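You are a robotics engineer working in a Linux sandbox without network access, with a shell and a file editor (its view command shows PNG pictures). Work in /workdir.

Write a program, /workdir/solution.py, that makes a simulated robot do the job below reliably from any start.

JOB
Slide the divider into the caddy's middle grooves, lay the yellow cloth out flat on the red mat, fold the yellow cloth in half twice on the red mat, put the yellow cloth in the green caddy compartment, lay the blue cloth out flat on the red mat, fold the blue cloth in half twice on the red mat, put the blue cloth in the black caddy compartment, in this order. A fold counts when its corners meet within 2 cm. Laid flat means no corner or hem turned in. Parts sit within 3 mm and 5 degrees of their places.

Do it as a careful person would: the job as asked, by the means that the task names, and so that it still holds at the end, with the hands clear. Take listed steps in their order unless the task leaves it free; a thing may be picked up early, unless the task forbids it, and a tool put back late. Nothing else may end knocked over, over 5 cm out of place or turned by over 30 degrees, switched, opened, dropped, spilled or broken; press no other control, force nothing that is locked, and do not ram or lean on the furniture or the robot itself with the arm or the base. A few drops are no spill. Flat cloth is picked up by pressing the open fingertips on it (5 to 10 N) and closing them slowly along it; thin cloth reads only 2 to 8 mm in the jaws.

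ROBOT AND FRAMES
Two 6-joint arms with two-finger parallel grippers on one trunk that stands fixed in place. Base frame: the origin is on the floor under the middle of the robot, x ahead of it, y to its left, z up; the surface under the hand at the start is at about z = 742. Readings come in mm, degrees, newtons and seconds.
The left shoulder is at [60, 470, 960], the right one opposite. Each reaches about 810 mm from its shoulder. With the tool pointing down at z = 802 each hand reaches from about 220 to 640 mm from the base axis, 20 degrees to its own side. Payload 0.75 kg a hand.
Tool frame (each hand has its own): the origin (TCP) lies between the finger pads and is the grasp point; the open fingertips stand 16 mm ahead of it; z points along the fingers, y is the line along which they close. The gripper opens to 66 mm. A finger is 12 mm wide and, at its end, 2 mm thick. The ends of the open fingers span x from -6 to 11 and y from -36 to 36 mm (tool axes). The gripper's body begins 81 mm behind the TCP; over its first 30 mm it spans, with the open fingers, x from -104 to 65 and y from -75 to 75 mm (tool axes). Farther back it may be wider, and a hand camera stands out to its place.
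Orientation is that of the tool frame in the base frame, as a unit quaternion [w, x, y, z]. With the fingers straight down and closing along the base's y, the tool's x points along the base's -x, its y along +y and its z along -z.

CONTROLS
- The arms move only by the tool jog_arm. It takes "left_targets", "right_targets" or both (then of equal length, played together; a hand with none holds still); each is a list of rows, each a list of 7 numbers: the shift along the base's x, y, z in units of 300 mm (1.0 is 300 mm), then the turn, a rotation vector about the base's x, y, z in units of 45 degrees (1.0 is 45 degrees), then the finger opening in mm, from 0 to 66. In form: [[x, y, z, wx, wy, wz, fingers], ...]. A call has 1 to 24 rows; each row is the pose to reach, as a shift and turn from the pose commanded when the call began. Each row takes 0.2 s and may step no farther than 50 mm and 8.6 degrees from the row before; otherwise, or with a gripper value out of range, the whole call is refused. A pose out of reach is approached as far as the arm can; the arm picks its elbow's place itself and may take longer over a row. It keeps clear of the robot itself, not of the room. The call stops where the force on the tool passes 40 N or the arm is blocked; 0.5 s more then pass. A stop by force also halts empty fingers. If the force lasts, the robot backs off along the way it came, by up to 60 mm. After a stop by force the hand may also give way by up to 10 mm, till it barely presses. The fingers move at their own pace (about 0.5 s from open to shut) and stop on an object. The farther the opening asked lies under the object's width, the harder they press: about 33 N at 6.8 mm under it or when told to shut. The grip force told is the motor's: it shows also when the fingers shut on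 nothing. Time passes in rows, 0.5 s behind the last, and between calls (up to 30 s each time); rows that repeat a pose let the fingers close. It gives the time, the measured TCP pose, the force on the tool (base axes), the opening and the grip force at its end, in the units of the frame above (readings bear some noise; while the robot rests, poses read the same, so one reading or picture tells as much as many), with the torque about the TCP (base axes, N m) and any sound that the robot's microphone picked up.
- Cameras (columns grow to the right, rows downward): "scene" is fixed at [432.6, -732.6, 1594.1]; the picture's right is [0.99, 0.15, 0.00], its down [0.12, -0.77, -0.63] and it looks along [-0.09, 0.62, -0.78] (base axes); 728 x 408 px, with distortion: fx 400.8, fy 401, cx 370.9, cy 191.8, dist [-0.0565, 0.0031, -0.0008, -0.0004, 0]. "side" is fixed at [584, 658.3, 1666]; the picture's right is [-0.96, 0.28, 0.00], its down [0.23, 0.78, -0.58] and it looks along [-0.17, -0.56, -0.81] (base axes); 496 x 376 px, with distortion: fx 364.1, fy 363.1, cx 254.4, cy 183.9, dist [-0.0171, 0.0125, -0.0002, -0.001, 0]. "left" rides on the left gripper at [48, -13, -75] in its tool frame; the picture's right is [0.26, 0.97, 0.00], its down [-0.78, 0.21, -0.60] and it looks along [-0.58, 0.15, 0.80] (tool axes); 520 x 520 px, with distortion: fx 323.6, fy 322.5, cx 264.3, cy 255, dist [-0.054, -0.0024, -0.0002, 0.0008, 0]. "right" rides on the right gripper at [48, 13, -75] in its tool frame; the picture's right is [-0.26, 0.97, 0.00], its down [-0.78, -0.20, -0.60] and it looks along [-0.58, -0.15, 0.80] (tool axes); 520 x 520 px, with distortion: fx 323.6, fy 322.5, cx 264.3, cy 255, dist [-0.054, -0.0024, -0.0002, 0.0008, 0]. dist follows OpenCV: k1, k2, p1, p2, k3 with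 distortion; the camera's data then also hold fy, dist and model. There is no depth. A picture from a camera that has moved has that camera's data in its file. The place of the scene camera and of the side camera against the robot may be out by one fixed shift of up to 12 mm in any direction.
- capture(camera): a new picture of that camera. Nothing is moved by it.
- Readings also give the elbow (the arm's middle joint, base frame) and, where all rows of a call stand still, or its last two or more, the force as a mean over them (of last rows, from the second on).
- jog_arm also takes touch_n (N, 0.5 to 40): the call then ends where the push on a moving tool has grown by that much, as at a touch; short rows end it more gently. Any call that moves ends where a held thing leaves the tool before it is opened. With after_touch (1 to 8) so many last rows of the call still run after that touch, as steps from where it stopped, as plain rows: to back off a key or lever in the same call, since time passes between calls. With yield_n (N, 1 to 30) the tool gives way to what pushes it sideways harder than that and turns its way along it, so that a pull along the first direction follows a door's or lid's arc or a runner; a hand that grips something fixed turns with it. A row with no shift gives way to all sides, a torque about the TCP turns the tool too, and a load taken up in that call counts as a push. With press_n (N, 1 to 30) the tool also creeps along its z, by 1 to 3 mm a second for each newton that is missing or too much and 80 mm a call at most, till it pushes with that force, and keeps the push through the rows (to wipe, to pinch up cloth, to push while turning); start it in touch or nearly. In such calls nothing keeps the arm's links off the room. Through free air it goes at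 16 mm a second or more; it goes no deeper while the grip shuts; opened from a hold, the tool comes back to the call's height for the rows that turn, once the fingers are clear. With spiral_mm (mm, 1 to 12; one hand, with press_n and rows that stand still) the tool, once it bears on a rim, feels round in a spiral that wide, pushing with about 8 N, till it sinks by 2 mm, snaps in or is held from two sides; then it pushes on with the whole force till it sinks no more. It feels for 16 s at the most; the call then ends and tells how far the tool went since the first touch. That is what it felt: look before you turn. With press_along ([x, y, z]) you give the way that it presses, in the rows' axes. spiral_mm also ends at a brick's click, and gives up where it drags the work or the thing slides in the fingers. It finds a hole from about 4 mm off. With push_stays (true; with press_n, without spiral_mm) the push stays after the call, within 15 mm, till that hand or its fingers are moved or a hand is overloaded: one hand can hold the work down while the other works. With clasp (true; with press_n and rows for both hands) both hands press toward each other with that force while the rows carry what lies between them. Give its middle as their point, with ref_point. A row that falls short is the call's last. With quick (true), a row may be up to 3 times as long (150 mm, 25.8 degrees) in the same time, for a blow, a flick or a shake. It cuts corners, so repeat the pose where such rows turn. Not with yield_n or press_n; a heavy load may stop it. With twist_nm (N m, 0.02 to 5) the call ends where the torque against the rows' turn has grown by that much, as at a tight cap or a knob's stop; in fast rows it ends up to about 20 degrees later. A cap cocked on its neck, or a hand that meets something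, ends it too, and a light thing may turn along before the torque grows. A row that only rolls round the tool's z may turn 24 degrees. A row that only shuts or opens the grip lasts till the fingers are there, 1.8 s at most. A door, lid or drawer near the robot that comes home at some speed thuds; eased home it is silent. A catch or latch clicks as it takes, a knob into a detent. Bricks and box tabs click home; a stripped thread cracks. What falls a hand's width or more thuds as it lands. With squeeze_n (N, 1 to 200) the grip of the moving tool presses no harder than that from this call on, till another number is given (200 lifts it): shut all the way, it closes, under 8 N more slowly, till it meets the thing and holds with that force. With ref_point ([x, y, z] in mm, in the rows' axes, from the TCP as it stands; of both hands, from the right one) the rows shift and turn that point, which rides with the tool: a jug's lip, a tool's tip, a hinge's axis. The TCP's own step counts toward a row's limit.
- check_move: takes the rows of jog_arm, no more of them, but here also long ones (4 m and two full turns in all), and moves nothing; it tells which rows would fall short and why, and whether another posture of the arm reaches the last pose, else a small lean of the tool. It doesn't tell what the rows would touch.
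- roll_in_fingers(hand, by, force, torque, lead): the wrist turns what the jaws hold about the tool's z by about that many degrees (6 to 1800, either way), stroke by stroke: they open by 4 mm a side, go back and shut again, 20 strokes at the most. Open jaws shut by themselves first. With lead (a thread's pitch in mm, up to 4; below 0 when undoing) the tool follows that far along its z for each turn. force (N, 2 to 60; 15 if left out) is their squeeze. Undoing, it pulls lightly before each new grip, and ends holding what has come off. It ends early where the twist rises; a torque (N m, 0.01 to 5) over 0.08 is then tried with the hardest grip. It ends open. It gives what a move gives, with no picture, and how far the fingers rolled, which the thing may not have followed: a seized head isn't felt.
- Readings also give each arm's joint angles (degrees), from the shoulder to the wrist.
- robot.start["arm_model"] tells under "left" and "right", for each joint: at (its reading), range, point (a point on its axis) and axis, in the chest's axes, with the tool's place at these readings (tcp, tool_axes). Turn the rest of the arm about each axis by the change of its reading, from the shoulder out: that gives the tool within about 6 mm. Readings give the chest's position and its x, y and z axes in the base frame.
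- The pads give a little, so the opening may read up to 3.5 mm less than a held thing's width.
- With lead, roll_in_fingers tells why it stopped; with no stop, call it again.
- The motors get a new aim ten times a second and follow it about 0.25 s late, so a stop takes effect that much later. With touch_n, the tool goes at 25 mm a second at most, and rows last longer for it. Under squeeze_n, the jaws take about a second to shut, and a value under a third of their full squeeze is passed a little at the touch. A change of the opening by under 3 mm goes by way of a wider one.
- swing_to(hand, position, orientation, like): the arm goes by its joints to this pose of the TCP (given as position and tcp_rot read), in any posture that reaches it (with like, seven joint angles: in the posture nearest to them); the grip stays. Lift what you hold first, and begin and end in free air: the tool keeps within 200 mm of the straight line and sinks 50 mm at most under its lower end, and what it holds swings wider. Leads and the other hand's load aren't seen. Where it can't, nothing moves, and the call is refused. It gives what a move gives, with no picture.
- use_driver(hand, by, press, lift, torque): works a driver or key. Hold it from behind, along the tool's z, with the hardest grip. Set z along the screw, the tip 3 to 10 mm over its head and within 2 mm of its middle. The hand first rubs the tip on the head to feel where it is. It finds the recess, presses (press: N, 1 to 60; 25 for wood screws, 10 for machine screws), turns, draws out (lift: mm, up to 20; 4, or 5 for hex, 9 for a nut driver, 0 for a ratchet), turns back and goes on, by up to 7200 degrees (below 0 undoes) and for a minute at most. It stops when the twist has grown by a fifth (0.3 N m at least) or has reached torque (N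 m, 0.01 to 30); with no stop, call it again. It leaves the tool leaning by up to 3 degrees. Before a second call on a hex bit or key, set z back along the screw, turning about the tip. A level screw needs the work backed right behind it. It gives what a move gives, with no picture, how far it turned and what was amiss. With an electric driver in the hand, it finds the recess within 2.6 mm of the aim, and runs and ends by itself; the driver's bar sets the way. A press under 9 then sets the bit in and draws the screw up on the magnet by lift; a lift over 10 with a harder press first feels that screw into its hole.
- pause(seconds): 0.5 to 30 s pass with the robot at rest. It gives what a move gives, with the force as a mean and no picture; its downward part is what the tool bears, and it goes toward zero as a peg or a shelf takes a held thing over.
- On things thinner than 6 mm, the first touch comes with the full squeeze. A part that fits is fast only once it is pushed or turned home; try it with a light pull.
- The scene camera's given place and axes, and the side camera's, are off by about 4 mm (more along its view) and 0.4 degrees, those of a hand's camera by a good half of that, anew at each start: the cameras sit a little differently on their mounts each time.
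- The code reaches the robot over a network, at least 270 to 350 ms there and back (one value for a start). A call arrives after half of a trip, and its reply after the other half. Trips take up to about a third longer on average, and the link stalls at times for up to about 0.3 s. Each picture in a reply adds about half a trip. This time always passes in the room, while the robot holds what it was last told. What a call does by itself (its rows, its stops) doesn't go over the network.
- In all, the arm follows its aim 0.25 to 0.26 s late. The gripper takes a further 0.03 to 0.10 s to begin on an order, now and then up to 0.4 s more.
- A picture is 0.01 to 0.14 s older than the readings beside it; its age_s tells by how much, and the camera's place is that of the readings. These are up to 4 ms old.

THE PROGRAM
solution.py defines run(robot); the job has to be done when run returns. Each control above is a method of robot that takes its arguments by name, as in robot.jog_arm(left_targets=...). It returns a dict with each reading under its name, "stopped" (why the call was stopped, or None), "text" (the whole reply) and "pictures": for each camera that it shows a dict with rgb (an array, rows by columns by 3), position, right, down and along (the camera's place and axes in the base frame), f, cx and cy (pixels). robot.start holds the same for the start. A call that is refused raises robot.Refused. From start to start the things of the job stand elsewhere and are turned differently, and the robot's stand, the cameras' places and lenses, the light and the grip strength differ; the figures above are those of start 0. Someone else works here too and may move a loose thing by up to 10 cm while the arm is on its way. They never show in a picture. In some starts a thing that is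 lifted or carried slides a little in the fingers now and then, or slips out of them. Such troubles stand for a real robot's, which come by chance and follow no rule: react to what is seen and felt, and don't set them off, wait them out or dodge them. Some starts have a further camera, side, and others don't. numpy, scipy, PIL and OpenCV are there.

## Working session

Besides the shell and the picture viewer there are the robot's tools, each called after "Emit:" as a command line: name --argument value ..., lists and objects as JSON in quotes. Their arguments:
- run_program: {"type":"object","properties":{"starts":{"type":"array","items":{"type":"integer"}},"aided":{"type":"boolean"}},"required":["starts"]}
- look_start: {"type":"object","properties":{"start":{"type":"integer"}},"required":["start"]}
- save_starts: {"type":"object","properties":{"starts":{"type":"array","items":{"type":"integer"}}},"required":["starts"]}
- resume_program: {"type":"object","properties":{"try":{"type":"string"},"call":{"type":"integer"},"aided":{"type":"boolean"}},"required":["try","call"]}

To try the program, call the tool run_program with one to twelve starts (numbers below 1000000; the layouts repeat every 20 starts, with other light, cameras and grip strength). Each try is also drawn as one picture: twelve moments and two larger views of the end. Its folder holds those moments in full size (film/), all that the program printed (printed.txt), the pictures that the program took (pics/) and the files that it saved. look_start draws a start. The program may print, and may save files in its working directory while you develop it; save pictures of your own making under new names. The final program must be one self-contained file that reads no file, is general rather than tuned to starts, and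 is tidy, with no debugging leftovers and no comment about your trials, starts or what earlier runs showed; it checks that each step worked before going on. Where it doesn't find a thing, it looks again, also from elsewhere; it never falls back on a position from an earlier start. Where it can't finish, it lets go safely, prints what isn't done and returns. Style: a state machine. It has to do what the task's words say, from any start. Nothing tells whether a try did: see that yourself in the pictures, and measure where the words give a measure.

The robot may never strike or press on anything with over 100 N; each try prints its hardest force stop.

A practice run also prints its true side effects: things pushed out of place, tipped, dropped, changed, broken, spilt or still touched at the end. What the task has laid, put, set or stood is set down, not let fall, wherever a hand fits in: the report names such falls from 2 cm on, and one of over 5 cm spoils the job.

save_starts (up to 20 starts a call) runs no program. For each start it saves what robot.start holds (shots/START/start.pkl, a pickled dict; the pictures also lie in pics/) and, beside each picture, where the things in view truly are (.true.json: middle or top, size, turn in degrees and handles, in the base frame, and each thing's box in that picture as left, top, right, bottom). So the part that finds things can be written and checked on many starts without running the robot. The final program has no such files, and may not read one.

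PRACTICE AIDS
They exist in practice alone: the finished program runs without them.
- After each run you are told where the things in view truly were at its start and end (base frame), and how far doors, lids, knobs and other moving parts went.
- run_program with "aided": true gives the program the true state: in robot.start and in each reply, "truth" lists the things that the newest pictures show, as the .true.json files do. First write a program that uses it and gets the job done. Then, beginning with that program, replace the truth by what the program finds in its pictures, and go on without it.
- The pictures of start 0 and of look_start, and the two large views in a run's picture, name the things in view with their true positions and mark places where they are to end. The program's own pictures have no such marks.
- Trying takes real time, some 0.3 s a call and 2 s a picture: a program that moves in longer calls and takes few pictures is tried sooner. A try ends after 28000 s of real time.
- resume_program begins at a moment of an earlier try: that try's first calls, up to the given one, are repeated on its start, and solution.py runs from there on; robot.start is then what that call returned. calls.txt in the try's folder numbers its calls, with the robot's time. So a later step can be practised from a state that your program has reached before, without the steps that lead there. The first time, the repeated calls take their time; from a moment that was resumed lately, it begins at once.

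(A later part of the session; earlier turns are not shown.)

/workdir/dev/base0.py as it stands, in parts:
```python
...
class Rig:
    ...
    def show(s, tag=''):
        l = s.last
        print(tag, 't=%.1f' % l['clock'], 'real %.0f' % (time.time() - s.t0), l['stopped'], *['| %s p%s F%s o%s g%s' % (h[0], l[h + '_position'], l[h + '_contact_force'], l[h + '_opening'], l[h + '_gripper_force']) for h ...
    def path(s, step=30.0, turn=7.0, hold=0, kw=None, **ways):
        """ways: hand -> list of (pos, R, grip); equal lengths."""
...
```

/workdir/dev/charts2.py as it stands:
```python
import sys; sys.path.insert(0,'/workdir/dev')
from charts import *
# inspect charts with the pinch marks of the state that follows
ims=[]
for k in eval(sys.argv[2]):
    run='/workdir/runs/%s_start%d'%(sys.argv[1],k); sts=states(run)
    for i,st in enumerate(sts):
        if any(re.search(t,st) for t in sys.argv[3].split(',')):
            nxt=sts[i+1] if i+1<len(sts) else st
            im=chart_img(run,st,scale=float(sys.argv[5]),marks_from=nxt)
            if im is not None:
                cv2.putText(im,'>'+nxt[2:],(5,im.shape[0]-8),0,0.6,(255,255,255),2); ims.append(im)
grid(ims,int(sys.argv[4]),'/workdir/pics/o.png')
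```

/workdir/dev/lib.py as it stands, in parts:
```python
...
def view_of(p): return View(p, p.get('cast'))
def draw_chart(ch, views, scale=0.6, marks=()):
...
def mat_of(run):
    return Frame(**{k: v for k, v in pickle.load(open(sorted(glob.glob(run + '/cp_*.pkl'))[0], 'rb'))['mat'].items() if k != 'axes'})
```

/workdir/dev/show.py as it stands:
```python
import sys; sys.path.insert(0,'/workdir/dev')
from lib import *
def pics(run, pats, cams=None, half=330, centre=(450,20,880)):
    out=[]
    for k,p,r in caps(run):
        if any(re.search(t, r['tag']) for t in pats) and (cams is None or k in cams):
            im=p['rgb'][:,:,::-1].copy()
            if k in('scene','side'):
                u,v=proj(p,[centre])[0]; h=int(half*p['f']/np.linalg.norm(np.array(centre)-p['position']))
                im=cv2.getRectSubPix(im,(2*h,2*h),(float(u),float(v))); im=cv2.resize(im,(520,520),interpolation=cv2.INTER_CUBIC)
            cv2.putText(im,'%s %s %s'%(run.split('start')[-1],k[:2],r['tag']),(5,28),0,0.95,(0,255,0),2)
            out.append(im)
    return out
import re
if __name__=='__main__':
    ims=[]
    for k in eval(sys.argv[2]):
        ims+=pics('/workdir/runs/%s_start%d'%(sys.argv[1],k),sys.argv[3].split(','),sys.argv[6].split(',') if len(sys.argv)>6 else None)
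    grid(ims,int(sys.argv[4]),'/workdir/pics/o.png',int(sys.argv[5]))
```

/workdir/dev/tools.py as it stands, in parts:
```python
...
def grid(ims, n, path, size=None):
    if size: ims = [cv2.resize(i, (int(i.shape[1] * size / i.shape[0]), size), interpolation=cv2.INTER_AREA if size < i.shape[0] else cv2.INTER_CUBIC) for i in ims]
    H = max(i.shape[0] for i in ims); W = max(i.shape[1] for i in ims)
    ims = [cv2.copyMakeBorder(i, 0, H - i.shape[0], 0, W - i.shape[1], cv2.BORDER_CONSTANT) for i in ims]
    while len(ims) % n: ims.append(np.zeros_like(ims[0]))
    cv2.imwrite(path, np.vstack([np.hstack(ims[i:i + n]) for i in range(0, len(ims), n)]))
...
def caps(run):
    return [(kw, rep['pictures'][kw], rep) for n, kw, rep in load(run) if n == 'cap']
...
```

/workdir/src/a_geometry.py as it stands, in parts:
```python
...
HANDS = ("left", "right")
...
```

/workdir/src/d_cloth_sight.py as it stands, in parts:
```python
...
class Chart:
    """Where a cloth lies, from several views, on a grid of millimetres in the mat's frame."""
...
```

View /workdir/pics/o.png

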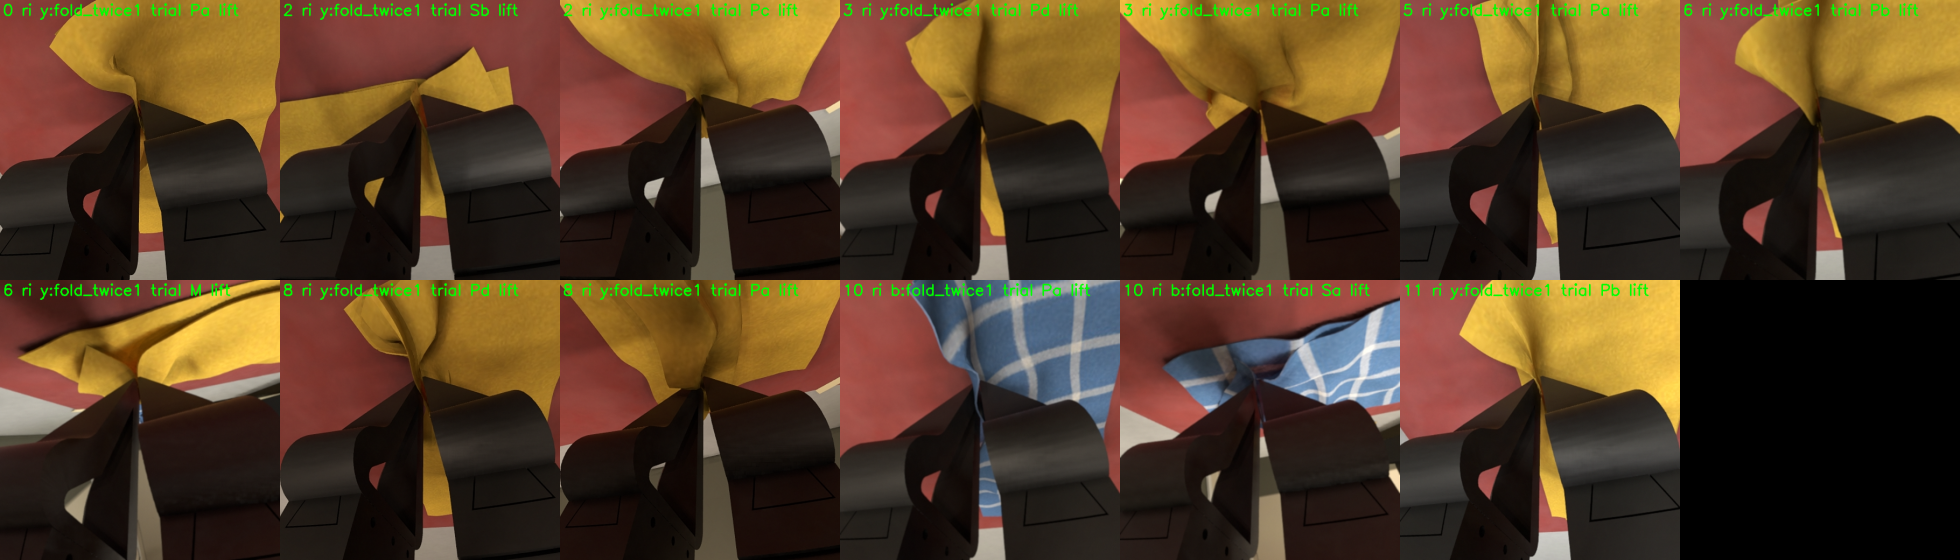

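```bash
cd /workdir/dev; python3 - <<'E'
import sys; sys.path.insert(0,'/workdir/dev')
import show
from lib import *
ims=[]
for k in [0,2,3,5,6,8,10,11]:
    ims+=show.pics('/workdir/runs/012_start%d'%k,['lift'],['scene','side'],half=190,centre=(430,0,760))
grid(ims,7,'/workdir/pics/o.png',280)
E
```

```text
(no output)
```

View /workdir/pics/o.png

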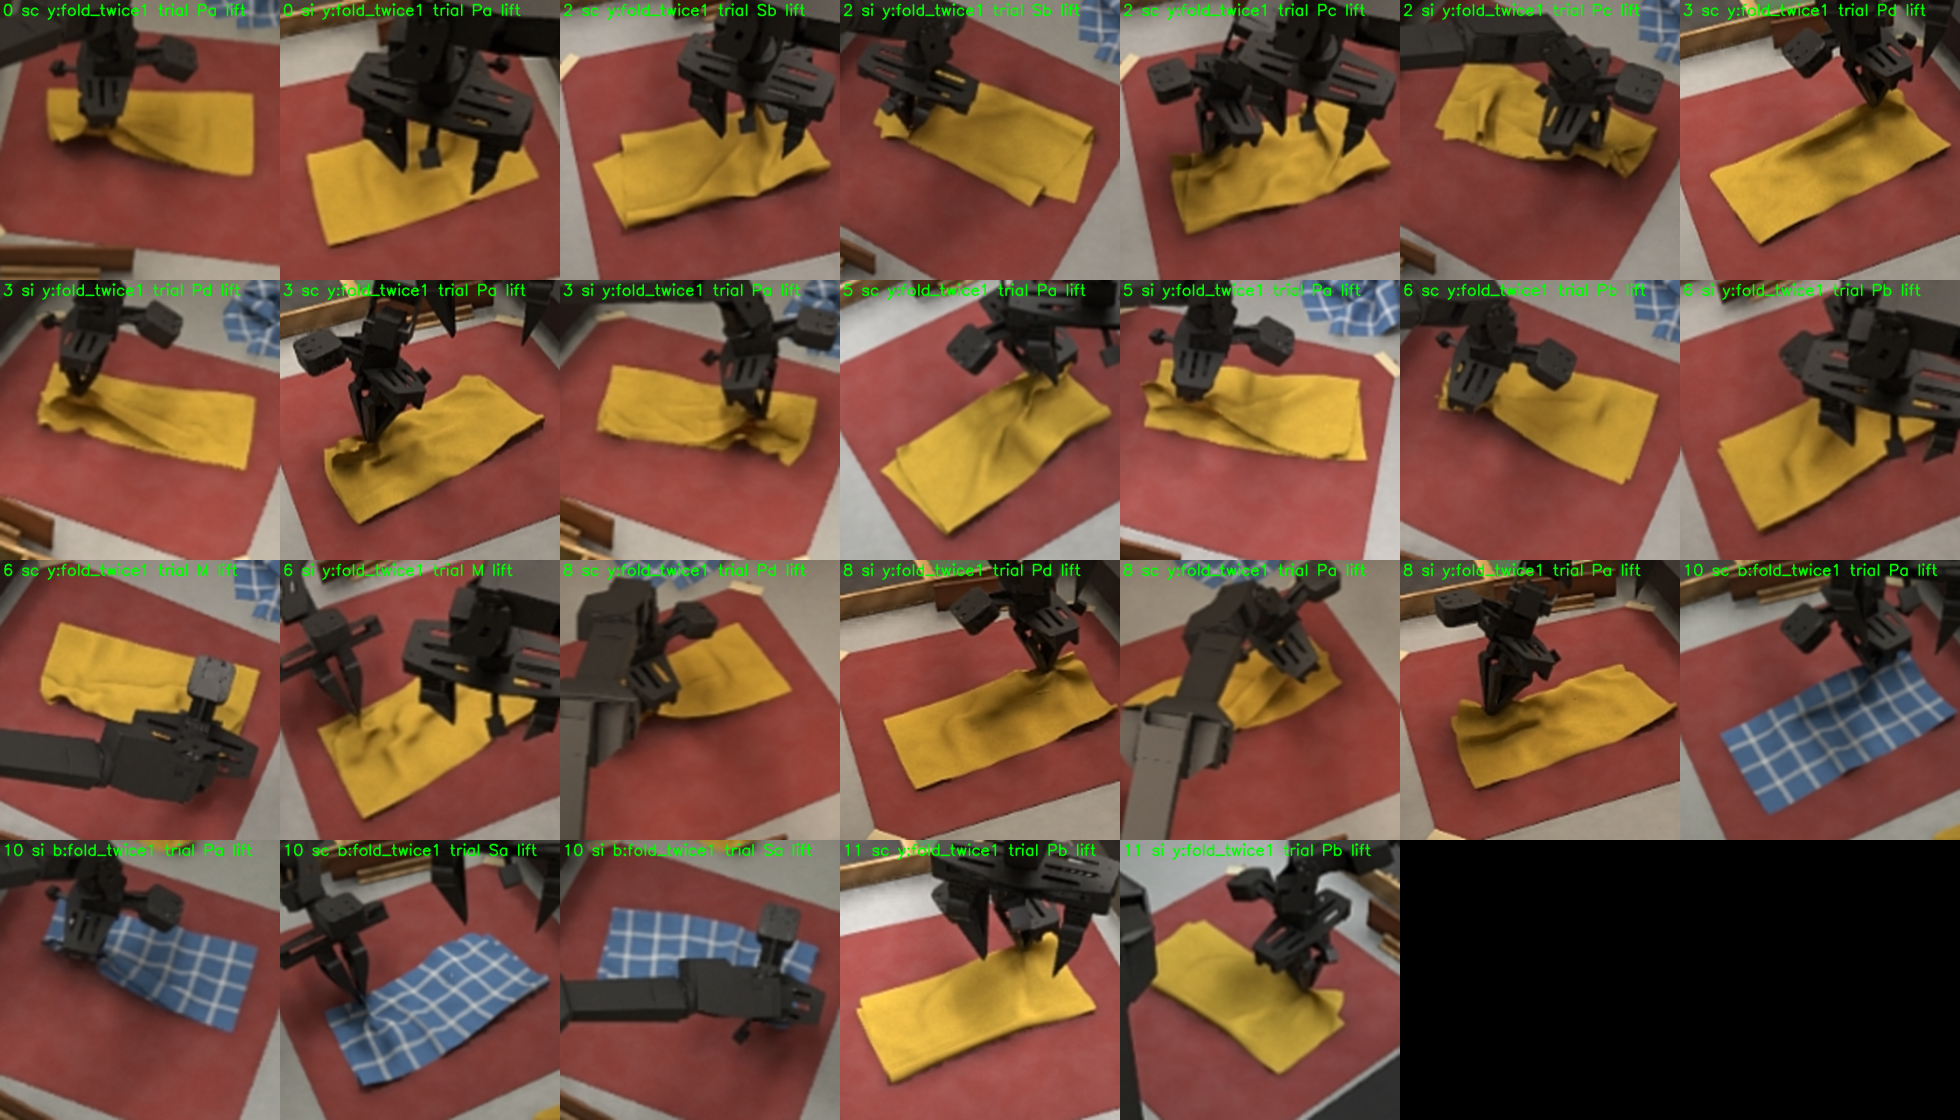

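```bash
cd /workdir/dev; python3 - <<'E'
import sys; sys.path.insert(0,'/workdir/dev')
import show
from lib import *
ims=[]
for k in [2,3,6,8,10]:
    r='/workdir/runs/012_start%d'%k
    a=show.pics(r,['fold_twice.*hang'],['scene','side'],half=200,centre=(430,0,820))
    a+=show.pics(r,['fold_twice.*held'],['left','right'])
    a+=show.pics(r,['check_twice'],['left','right'])
    a=(a+[np.zeros((520,520,3),np.uint8)]*6)[:6]
    ims+=a
grid(ims,6,'/workdir/pics/o.png',320)
E
```

```text
(no output)
```

View /workdir/pics/o.png

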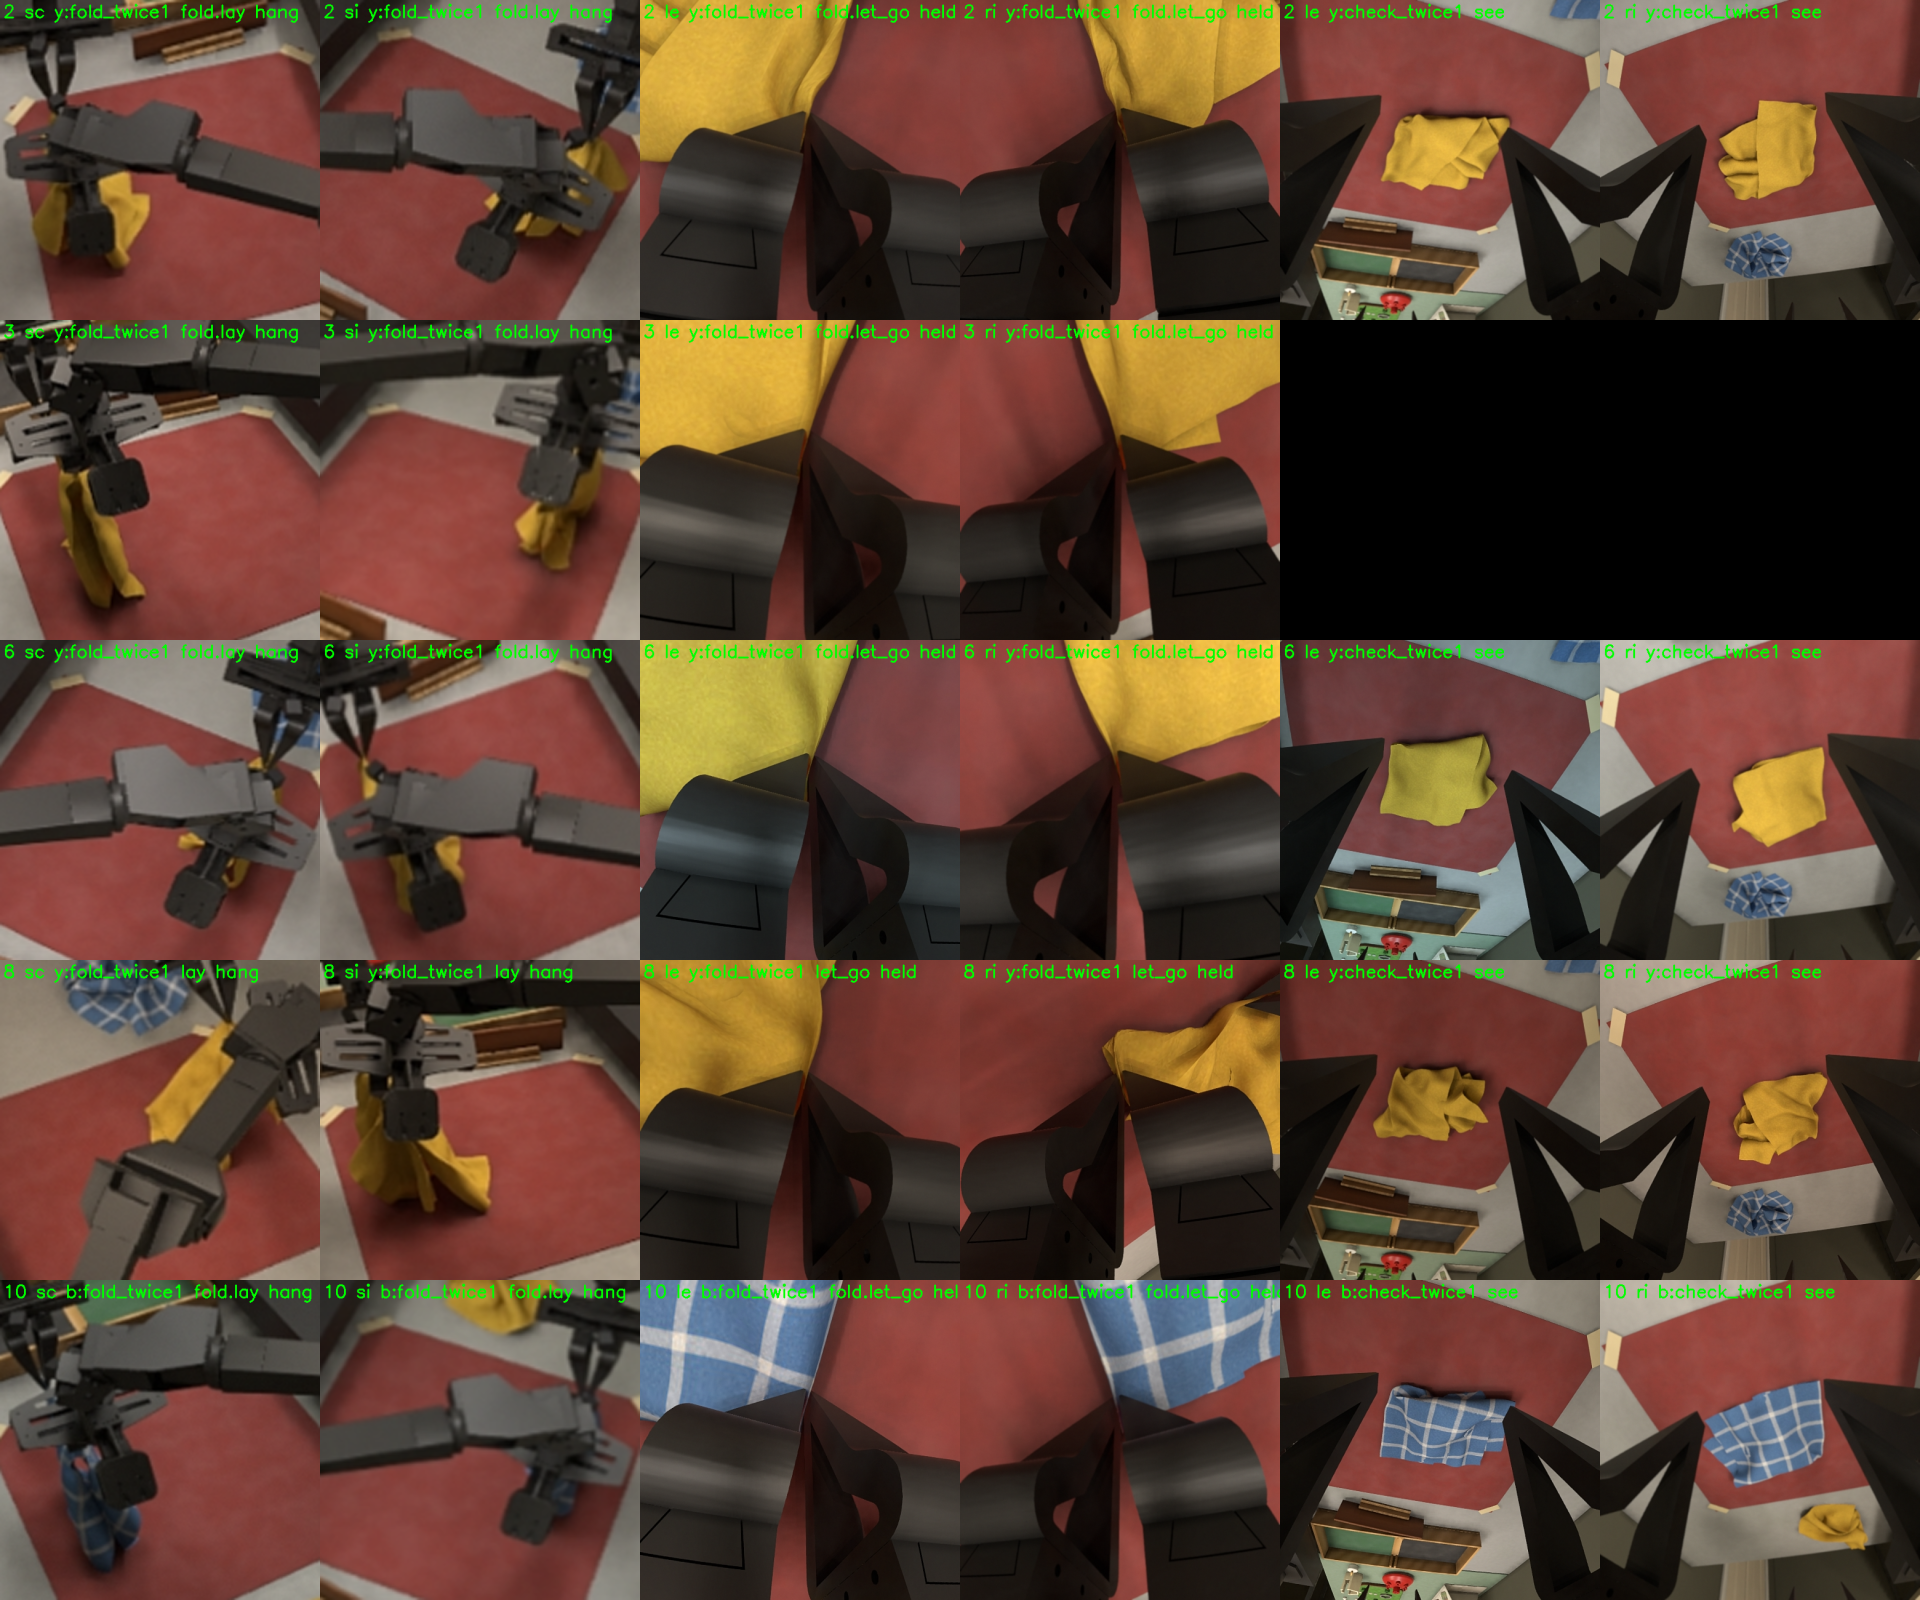

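```bash
cd /workdir/dev; cat charts.py; grep -hE "^M |clearance|fold_twice1 fold" ../runs/012_start{6,10}/trace.txt | cut -c1-330; python3 - <<'E'
import sys; sys.path.insert(0,'/workdir/dev')
from lib import *
ims=[]
for k in [2,3,6,8,10]:
    r='/workdir/runs/012_start%d'%k; mat=mat_of(r); col='blue' if k%3==1 else 'yellow'
    C=caps(r)
    for pat in ['check_once1 see','fold_twice1 see','check_twice1 see']:
        vs=[view_of(p) for c,p,rep in C if pat in rep['tag'] and c in HANDS][:2]
        if not vs: ims.append(np.zeros((400,400,3),np.uint8)); continue
        ch=Chart(mat,col,vs); im=draw_chart(ch,vs,1.0)
        ims.append(im[110:560,300:700])
grid([ims[3*i+j] for j in range(3) for i in range(5)],5,'/workdir/pics/o.png')
E
```

```text
import sys; sys.path.insert(0,'/workdir/dev')
from lib import *
import re
def pinches(run, state):
    """fingertip pairs where the hands came down in that state"""
    out=[]; lines=[l for l in open(run+'/trace.txt') if (' '+state+' ') in l and 'pinch' in l]
    for l in lines[1:2]:
        for m in re.finditer(r'\| (\w) tip\[([^\]]*)\] aim\S*.*? yaw(-?\d+).*? o([\d.]+)', l):
            tip=np.array(m.group(2).split(),float)[:2]; d=toward(float(m.group(3))+90)*float(m.group(4))/2
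            out+= [tip+d, tip-d]
    ops=re.findall(r' o([\d.]+) g(\d+)', lines[-1]) if lines else []
    return out, ' '.join('%s/%s'%o for o in ops)
def chart_img(run, state, crop=(60,560,0,500), scale=0.62, sub='see', marks_from=None):
    vs=[view_of(p) for k,p,r in caps(run) if r['tag'].startswith(state+' ') and re.search(sub, r['tag'])]
    if not vs: return None
    ch=Chart(mat_of(run),'yellow' if state[0]=='y' else 'blue',vs); marks,ops=pinches(run,marks_from or state)
    im=draw_chart(ch,vs,1.0,marks)
    im=im[crop[0]:crop[1], im.shape[1]-crop[3]:im.shape[1]-crop[2]].copy()
    cv2.putText(im,'%s %s %d %s'%(run.split('start')[-1],state[2:].replace('take_','')[:4]+state[-1],ch.area//1000,ops),(5,26),0,0.9,(255,255,255),2)
    return cv2.resize(im,None,fx=scale,fy=scale,interpolation=cv2.INTER_AREA)
def states(run): return [l.split()[1] for l in open(run+'/trace.txt') if l.startswith('==')]
if __name__=='__main__':
    ims=[]
    for k in eval(sys.argv[2]):
        run='/workdir/runs/%s_start%d'%(sys.argv[1],k)
        for st in states(run):
            if any(re.search(t,st) for t in sys.argv[3].split(',')):
                im=chart_img(run,st,scale=float(sys.argv[5]) if len(sys.argv)>5 else 0.62)
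                if im is not None: ims.append(im)
    grid(ims,int(sys.argv[4]),'/workdir/pics/o.png')
M [441.2 -36.4] O [424.8 102.7] 139.99999999999946
#142 y:fold_twice1 fold t=297.0 n24   | l tip[411.5 163.5 937.5] aim[416.5 164.8 928.3] yaw35 lean[ -0. -11.] F[1. 0. 2.] o53.1 g0 | r tip[ 435.7 -132.8  943.9] aim[ 438.4 -131.   931.3] yaw-25 lean[-4. 11.] F[-2. -1.  2.] o52.5 g0
#143 y:fold_twice1 fold t=301.0 n13   | l tip[425.1  86.4 839.1] aim[427.5  78.2 844.1] yaw98 lean[  2. -17.] F[-5.  4.  1.] o48.0 g0 | r tip[438.  -31.9 838.4] aim[440.1 -26.4 844. ] yaw-84 lean[-2. 17.] F[-7. -8.  0.] o48.4 g0
#146 y:fold_twice1 fold.pinch.touch_down t=304.2 n3   | l tip[431.7  75.6 769. ] aim[427.5  78.2 764.2] yaw97 lean[  2. -19.] F[ 0. -0.  3.] o48.0 g0 | r tip[441.7 -20.4 771.2] aim[440.1 -26.4 764. ] yaw-83 lean[-2. 19.] F[2. 2. 2.] o48.4 g0
#147 y:fold_twice1 fold.pinch.touch_down t=305.6 n3   | l tip[425.7  79.5 745.3] aim[424.7  79.7 745.2] yaw97 lean[  3. -19.] F[2. 0. 2.] o48.0 g0 | r tip[438.1 -30.2 745. ] aim[438.8 -30.7 745. ] yaw-83 lean[-3. 19.] F[0. 2. 3.] o48.4 g0
#148 y:fold_twice1 fold.pinch t=313.0 n8   | l tip[426.3  75.  744.9] aim[425.7  79.5 745.3] yaw96 lean[  3. -19.] F[-1.  3.  8.] o3.1 g33 | r tip[440.8 -29.7 743.9] aim[438.1 -30.2 745. ] yaw-84 lean[-2. 19.] F[-6. -8.  9.] o2.2 g10
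#149 y:fold_twice1 fold.pinch t=314.4 n3   | r tip[441.1 -29.6 743.5] aim[440.8 -29.7 743.9] yaw-84 lean[-2. 19.] F[-4. -4.  9.] o1.7 g33
#150 y:fold_twice1 fold.lay t=317.4 n10   | l tip[537.8  41.  903.5] aim[544.   40.4 916.5] yaw88 lean[  3. -25.] F[-10.   6.  -0.] o2.8 g33 | r tip[545.2 -60.2 903.3] aim[544.8 -58.7 916.2] yaw-92 lean[ 2. 24.] F[-1. -1.  0.] o1.7 g33
#153 y:fold_twice1 fold.lay t=321.9 n11  REACH | l tip[353.2  46.5 749.3] aim[350.2  40.8 753. ] yaw88 lean[ 20. -22.] F[ 4. -4. -5.] o2.9 g33 | r tip[354.7 -62.  752.7] aim[351.7 -60.7 753.2] yaw-91 lean[19. 22.] F[ 3.  4. -5.] o1.7 g33
#156 y:fold_twice1 fold.let_go.let_go t=325.3 n6   | l tip[325.7  60.8 820.3] aim[324.2  62.9 818.3] yaw88 lean[ 21. -22.] F[ 4. -4. -3.] o21.7 g0 | r tip[329.4 -76.8 823.9] aim[327.1 -78.5 821.8] yaw-91 lean[20. 22.] F[ 3.  5. -4.] o21.5 g0
M [409.4 -40. ] O [382.5  98.4] 140.99999999999935
#135 b:fold_twice1 fold t=287.2 n24   | l tip[382.6 167.  930.2] aim[382.7 163.  928.5] yaw39 lean[  1. -11.] F[ 6. -3.  1.] o52.5 g0 | r tip[ 420.  -132.1  946.2] aim[ 420.5 -128.5  933.3] yaw-22 lean[-5. 11.] F[1. 2. 2.] o52.7 g0
#136 b:fold_twice1 fold t=290.5 n12   | l tip[382.4  76.8 847.5] aim[386.8  73.8 844.2] yaw101 lean[  4. -16.] F[-3.  4.  1.] o48.6 g0 | r tip[403.6 -33.8 841. ] aim[407.7 -30.3 844. ] yaw-79 lean[-4. 17.] F[-5. -7.  0.] o48.2 g0
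#139 b:fold_twice1 fold.pinch.touch_down t=293.9 n3   | l tip[385.3  70.1 769. ] aim[386.8  73.7 764.3] yaw101 lean[  4. -19.] F[-0. -0.  1.] o48.6 g0 | r tip[408.3 -26.6 769. ] aim[407.7 -30.3 764. ] yaw-79 lean[-3. 18.] F[1. 1. 1.] o48.2 g0
#140 b:fold_twice1 fold.pinch.touch_down t=295.9 n3   | l tip[389.2  76.2 744.4] aim[388.2  76.3 745.4] yaw101 lean[  4. -18.] F[-2.  1.  4.] o47.6 g0 | r tip[406.7 -31.6 745.2] aim[407.2 -32.8 745. ] yaw-79 lean[-3. 19.] F[0. 1. 3.] o48.4 g0
#141 b:fold_twice1 fold.pinch t=303.2 n8   | l tip[389.9  72.9 743.9] aim[389.2  76.2 744.4] yaw101 lean[  4. -19.] F[-4.  4. 10.] o2.1 g5 | r tip[411.  -30.4 744.9] aim[406.7 -31.6 745.2] yaw-79 lean[-3. 19.] F[-3. -5.  9.] o2.2 g9
#142 b:fold_twice1 fold.pinch t=305.0 n3   | l tip[391.1  72.3 743.9] aim[389.9  72.9 743.9] yaw101 lean[  4. -19.] F[-0. -0. 10.] o1.7 g33 | r tip[411.2 -30.3 744.9] aim[411.  -30.4 744.9] yaw-79 lean[-3. 19.] F[-3. -4.  9.] o1.9 g33
#143 b:fold_twice1 fold.lay t=308.0 n10   | l tip[539.5  40.8 901.2] aim[543.6  38.6 916.1] yaw90 lean[  4. -26.] F[-11.   7.  -1.] o1.7 g33 | r tip[542.3 -60.8 902.9] aim[545.2 -58.5 916.5] yaw-90 lean[ 0. 23.] F[-11.  -8.  -1.] o1.7 g33
#146 b:fold_twice1 fold.lay t=312.6 n11  REACH | l tip[355.   46.4 751. ] aim[349.9  40.3 752.9] yaw89 lean[ 20. -22.] F[ 5. -5. -4.] o1.7 g33 | r tip[357.4 -62.2 753.8] aim[353.2 -60.2 753.8] yaw-90 lean[20. 22.] F[ 2.  5. -5.] o1.7 g32
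#149 b:fold_twice1 fold.let_go.let_go t=316.2 n6   | l tip[329.8  61.  823.8] aim[326.2  62.9 820.2] yaw90 lean[ 21. -22.] F[ 2. -5. -3.] o21.6 g0 | r tip[331.3 -77.9 822.7] aim[330.1 -78.9 822.2] yaw-90 lean[20. 22.] F[ 2.  5. -3.] o21.7 g0
```

View /workdir/pics/o.png

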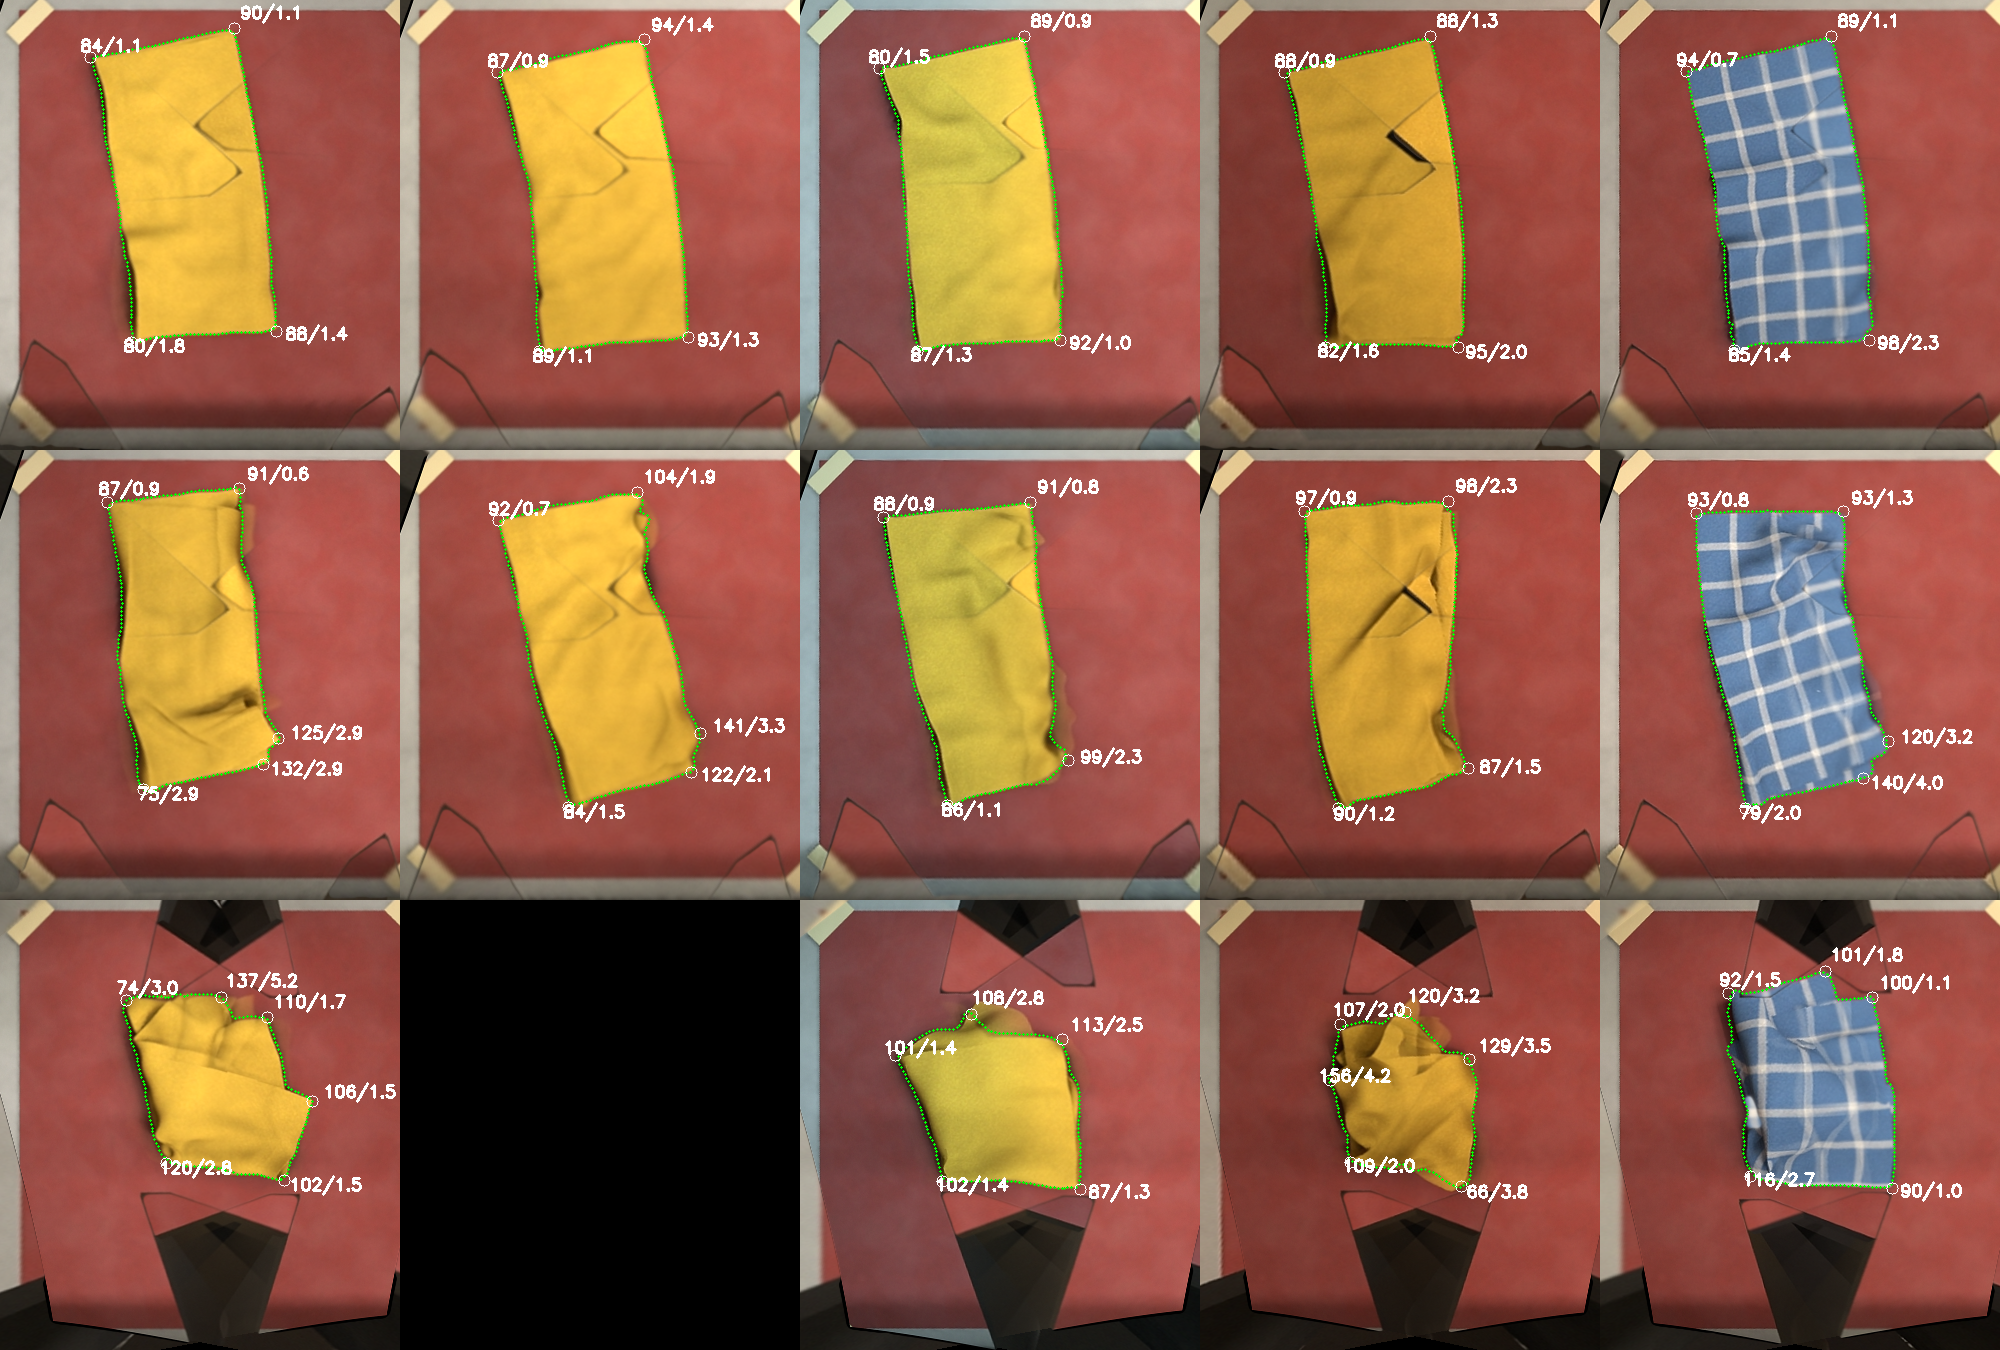

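```bash
cd /workdir/dev; python3 - <<'E'
import sys; sys.path.insert(0,'/workdir/dev')
from lib import *
ims=[]
for k in [0,2,3,5,6,8,10,11]:
    r='/workdir/runs/012_start%d'%k
    for c,p,rep in caps(r):
        if c=='right' and re.search(r'P. (shut)',rep['tag']):
            im=cv2.resize(p['rgb'][40:300,130:390,::-1],None,fx=1.5,fy=1.5,interpolation=cv2.INTER_CUBIC)
            im=np.clip((im/255.)**0.7*255,0,255).astype(np.uint8)
            cv2.putText(im,'%d %s'%(k,rep['tag'][-8:]),(5,25),0,0.8,(0,255,0),2); ims.append(im)
grid(ims,5,'/workdir/pics/o.png')
E
grep -hE "fold_twice1 trial" ../runs/012_start{10,3}/trace.txt | cut -c1-230 | head -40
```

```text
#108 b:fold_twice1 trial t=237.0 n17   | r tip[356.3 -40.5 823. ] aim[357.2 -31.3 812.6] yaw9 lean[-1. -0.] F[-5. -7.  1.] o47.9 g0
#109 b:fold_twice1 trial.close.touch_down t=238.3 n2   | r tip[357.1 -27.7 766.4] aim[357.2 -31.4 762.6] yaw7 lean[0. 4.] F[-0.  1.  2.] o47.9 g0
#110 b:fold_twice1 trial.close.touch_down t=239.6 n2   | r tip[355.2 -31.6 744. ] aim[357.1 -33.8 743.6] yaw8 lean[-1.  4.] F[1. 0. 3.] o47.9 g0
#111 b:fold_twice1 trial.close t=243.0 n12   | r tip[361.1 -16.4 743.3] aim[351.5  -5.1 744. ] yaw8 lean[-0.  3.] F[ -4. -13.   9.] o1.6 g33
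#113 b:fold_twice1 trial t=244.9 n2   | r tip[349.9  -0.4 773.2] aim[359.3  -1.7 797.9] yaw8 lean[-2.  2.] F[ 0. -0. -4.] o1.6 g33
#117 b:fold_twice1 trial t=248.3 n3   | r tip[361.9 -10.9 760.3] aim[361.4 -16.6 744.9] yaw7 lean[1. 5.] F[3. 4. 0.] o1.6 g33
#118 b:fold_twice1 trial.unpinch t=250.8 n8   | r tip[362.3 -44.1 743.7] aim[366.4 -43.8 760.3] yaw8 lean[0. 4.] F[ 4.  8. -3.] o47.9 g0
#119 b:fold_twice1 trial.unpinch t=252.1 n2   | r tip[360.  -46.3 788.7] aim[362.6 -44.3 793.3] yaw8 lean[-0.  3.] F[-1. -0. -4.] o47.9 g0
#120 b:fold_twice1 trial t=255.9 n14   | r tip[527.5  -7.6 821.4] aim[525.7  -9.9 812.7] yaw98 lean[-9. 36.] F[-11.  -8.   1.] o63.8 g0
#121 b:fold_twice1 trial.close.touch_down t=257.2 n2   | r tip[531.6 -11.7 766.3] aim[525.7  -9.9 762.7] yaw98 lean[-5. 36.] F[2. 2. 1.] o63.8 g0
#122 b:fold_twice1 trial.close.touch_down t=259.4 n3   | r tip[522.2  -8.1 748.5] aim[521.6  -8.9 743.7] yaw98 lean[-5. 36.] F[-4. -5.  6.] o63.3 g2
#123 b:fold_twice1 trial.close t=266.7 n24   | r tip[524.8  -0.1 748. ] aim[522.2  -8.1 748.5] yaw98 lean[-4. 38.] F[-4. -3. 11.] o2.2 g23
#125 b:fold_twice1 trial t=268.6 n2   | r tip[513.2   2.6 759.4] aim[522.8  15.3 802.8] yaw98 lean[-7. 35.] F[ 1. -0. -3.] o2.2 g22
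#129 b:fold_twice1 trial t=271.8 n2   | r tip[525.7   5.9 768.2] aim[524.9   0.4 749.8] yaw98 lean[-3. 38.] F[-9. -6.  3.] o2.2 g23
#130 b:fold_twice1 trial.unpinch t=274.7 n8   | r tip[526.1   6.6 750.3] aim[525.7   5.9 768.2] yaw99 lean[-3. 39.] F[-9. -6.  4.] o62.0 g0
#131 b:fold_twice1 trial.unpinch t=276.1 n2   | r tip[524.6   5.4 779.9] aim[526.2   7.  800.1] yaw98 lean[-4. 38.] F[ 2.  1. -5.] o62.0 g0
#158 y:fold_twice1 trial t=377.8 n17   | r tip[351.9 -47.4 822.6] aim[354.6 -40.  812.7] yaw10 lean[-0. -2.] F[-2. -6.  1.] o47.9 g0
#159 y:fold_twice1 trial.close.touch_down t=379.2 n2   | r tip[354.4 -34.9 766. ] aim[354.6 -40.  762.7] yaw9 lean[0. 1.] F[0. 1. 2.] o47.9 g0
#160 y:fold_twice1 trial.close.touch_down t=380.4 n2   | r tip[354.9 -44.  744.5] aim[354.7 -43.3 743.7] yaw9 lean[0. 1.] F[0. 2. 2.] o47.9 g0
#161 y:fold_twice1 trial.close t=383.6 n12   | r tip[357.3 -26.3 744. ] aim[350.6 -17.5 744.5] yaw8 lean[-0.  1.] F[ -4. -12.  10.] o7.2 g4
#162 y:fold_twice1 trial.close t=385.3 n3   | r tip[356.2 -24.  743.5] aim[357.3 -26.3 744. ] yaw9 lean[-0.  1.] F[-1. -6.  6.] o1.6 g32
#164 y:fold_twice1 trial t=387.1 n2   | r tip[346.8 -12.5 777.8] aim[353.9  -9.4 798.2] yaw10 lean[-1. -1.] F[ 0. -1. -3.] o1.6 g32
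#168 y:fold_twice1 trial t=390.0 n3   | r tip[357.9 -18.3 763.6] aim[356.4 -24.3 745.2] yaw8 lean[1. 2.] F[-2. -2.  1.] o1.6 g32
#169 y:fold_twice1 trial.unpinch t=392.5 n8   | r tip[357.8 -46.2 743.3] aim[363.3 -51.3 763.6] yaw9 lean[1. 3.] F[3. 8. 1.] o47.8 g0
#170 y:fold_twice1 trial.unpinch t=393.7 n2   | r tip[357.7 -55.3 781.1] aim[358.  -46.5 793. ] yaw8 lean[-0.  1.] F[-2.  0. -4.] o48.2 g0
#171 y:fold_twice1 trial t=395.4 n4   | r tip[524.5  -9.4 820.6] aim[522.6 -12.9 812.8] yaw9 lean[18.  7.] F[ -9. -10.   1.] o48.2 g0
#172 y:fold_twice1 trial.close.touch_down t=396.6 n2   | r tip[526.8 -11.6 769.2] aim[522.6 -12.9 762.8] yaw9 lean[19.  7.] F[-0. -1.  3.] o48.2 g0
#173 y:fold_twice1 trial.close.touch_down t=398.1 n3   | r tip[520.6 -14.  745.5] aim[519.5 -13.5 743.8] yaw9 lean[19.  7.] F[2. 2. 4.] o48.2 g0
#174 y:fold_twice1 trial.close t=401.3 n12   | r tip[526.6   2.4 745.4] aim[516.2  12.9 745.4] yaw8 lean[19.  6.] F[-10. -14.   9.] o2.4 g18
#176 y:fold_twice1 trial t=403.1 n2   | r tip[507.7  22.6 769. ] aim[525.   16.2 800. ] yaw9 lean[19.  7.] F[ 4.  5. -4.] o2.0 g18
#180 y:fold_twice1 trial t=406.0 n3   | r tip[531.2   2.  767.3] aim[527.1   1.6 747.3] yaw7 lean[20.  7.] F[-8. -9.  2.] o2.0 g18
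#181 y:fold_twice1 trial.unpinch t=408.5 n8   | r tip[526.7 -14.6 746.3] aim[536.6 -31.4 767.4] yaw8 lean[21.  8.] F[ 7. 13.  1.] o47.2 g0
#182 y:fold_twice1 trial.unpinch t=409.8 n2   | r tip[533.8 -33.2 778.5] aim[527.2 -15.1 796.2] yaw7 lean[20.  6.] F[ 2.  2. -4.] o47.5 g0
```

View /workdir/pics/o.png

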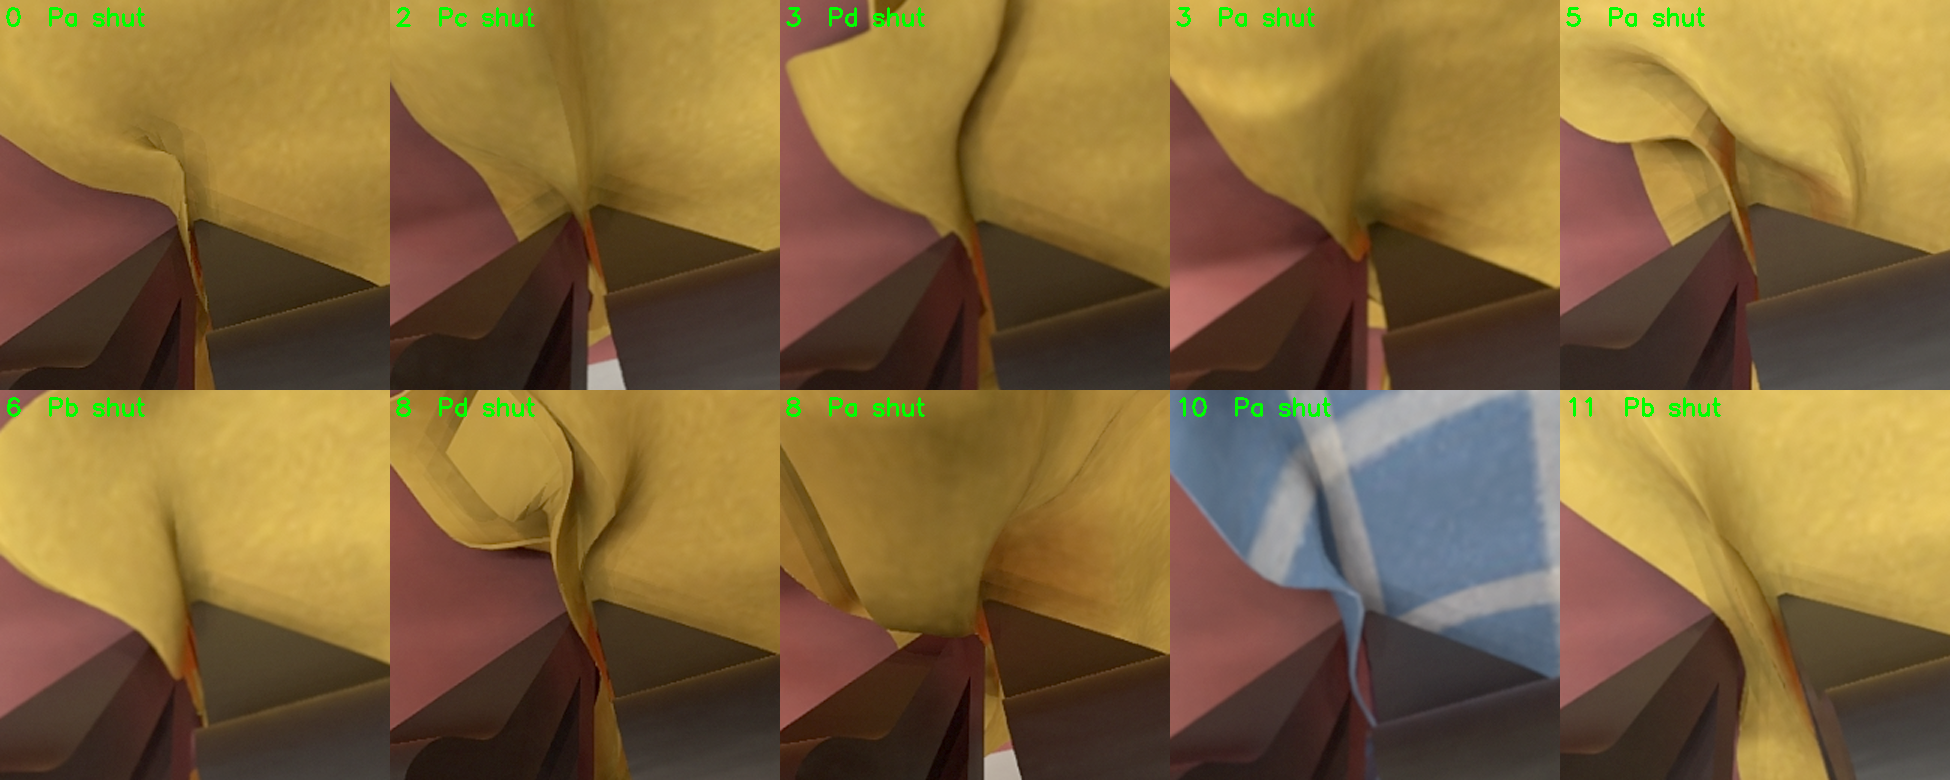

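```bash
cd /workdir/dev; python3 charts2.py 012 "[1,7,9]" "inspect[2-9],check_once" 8 0.5
```

```text
(no output)
```

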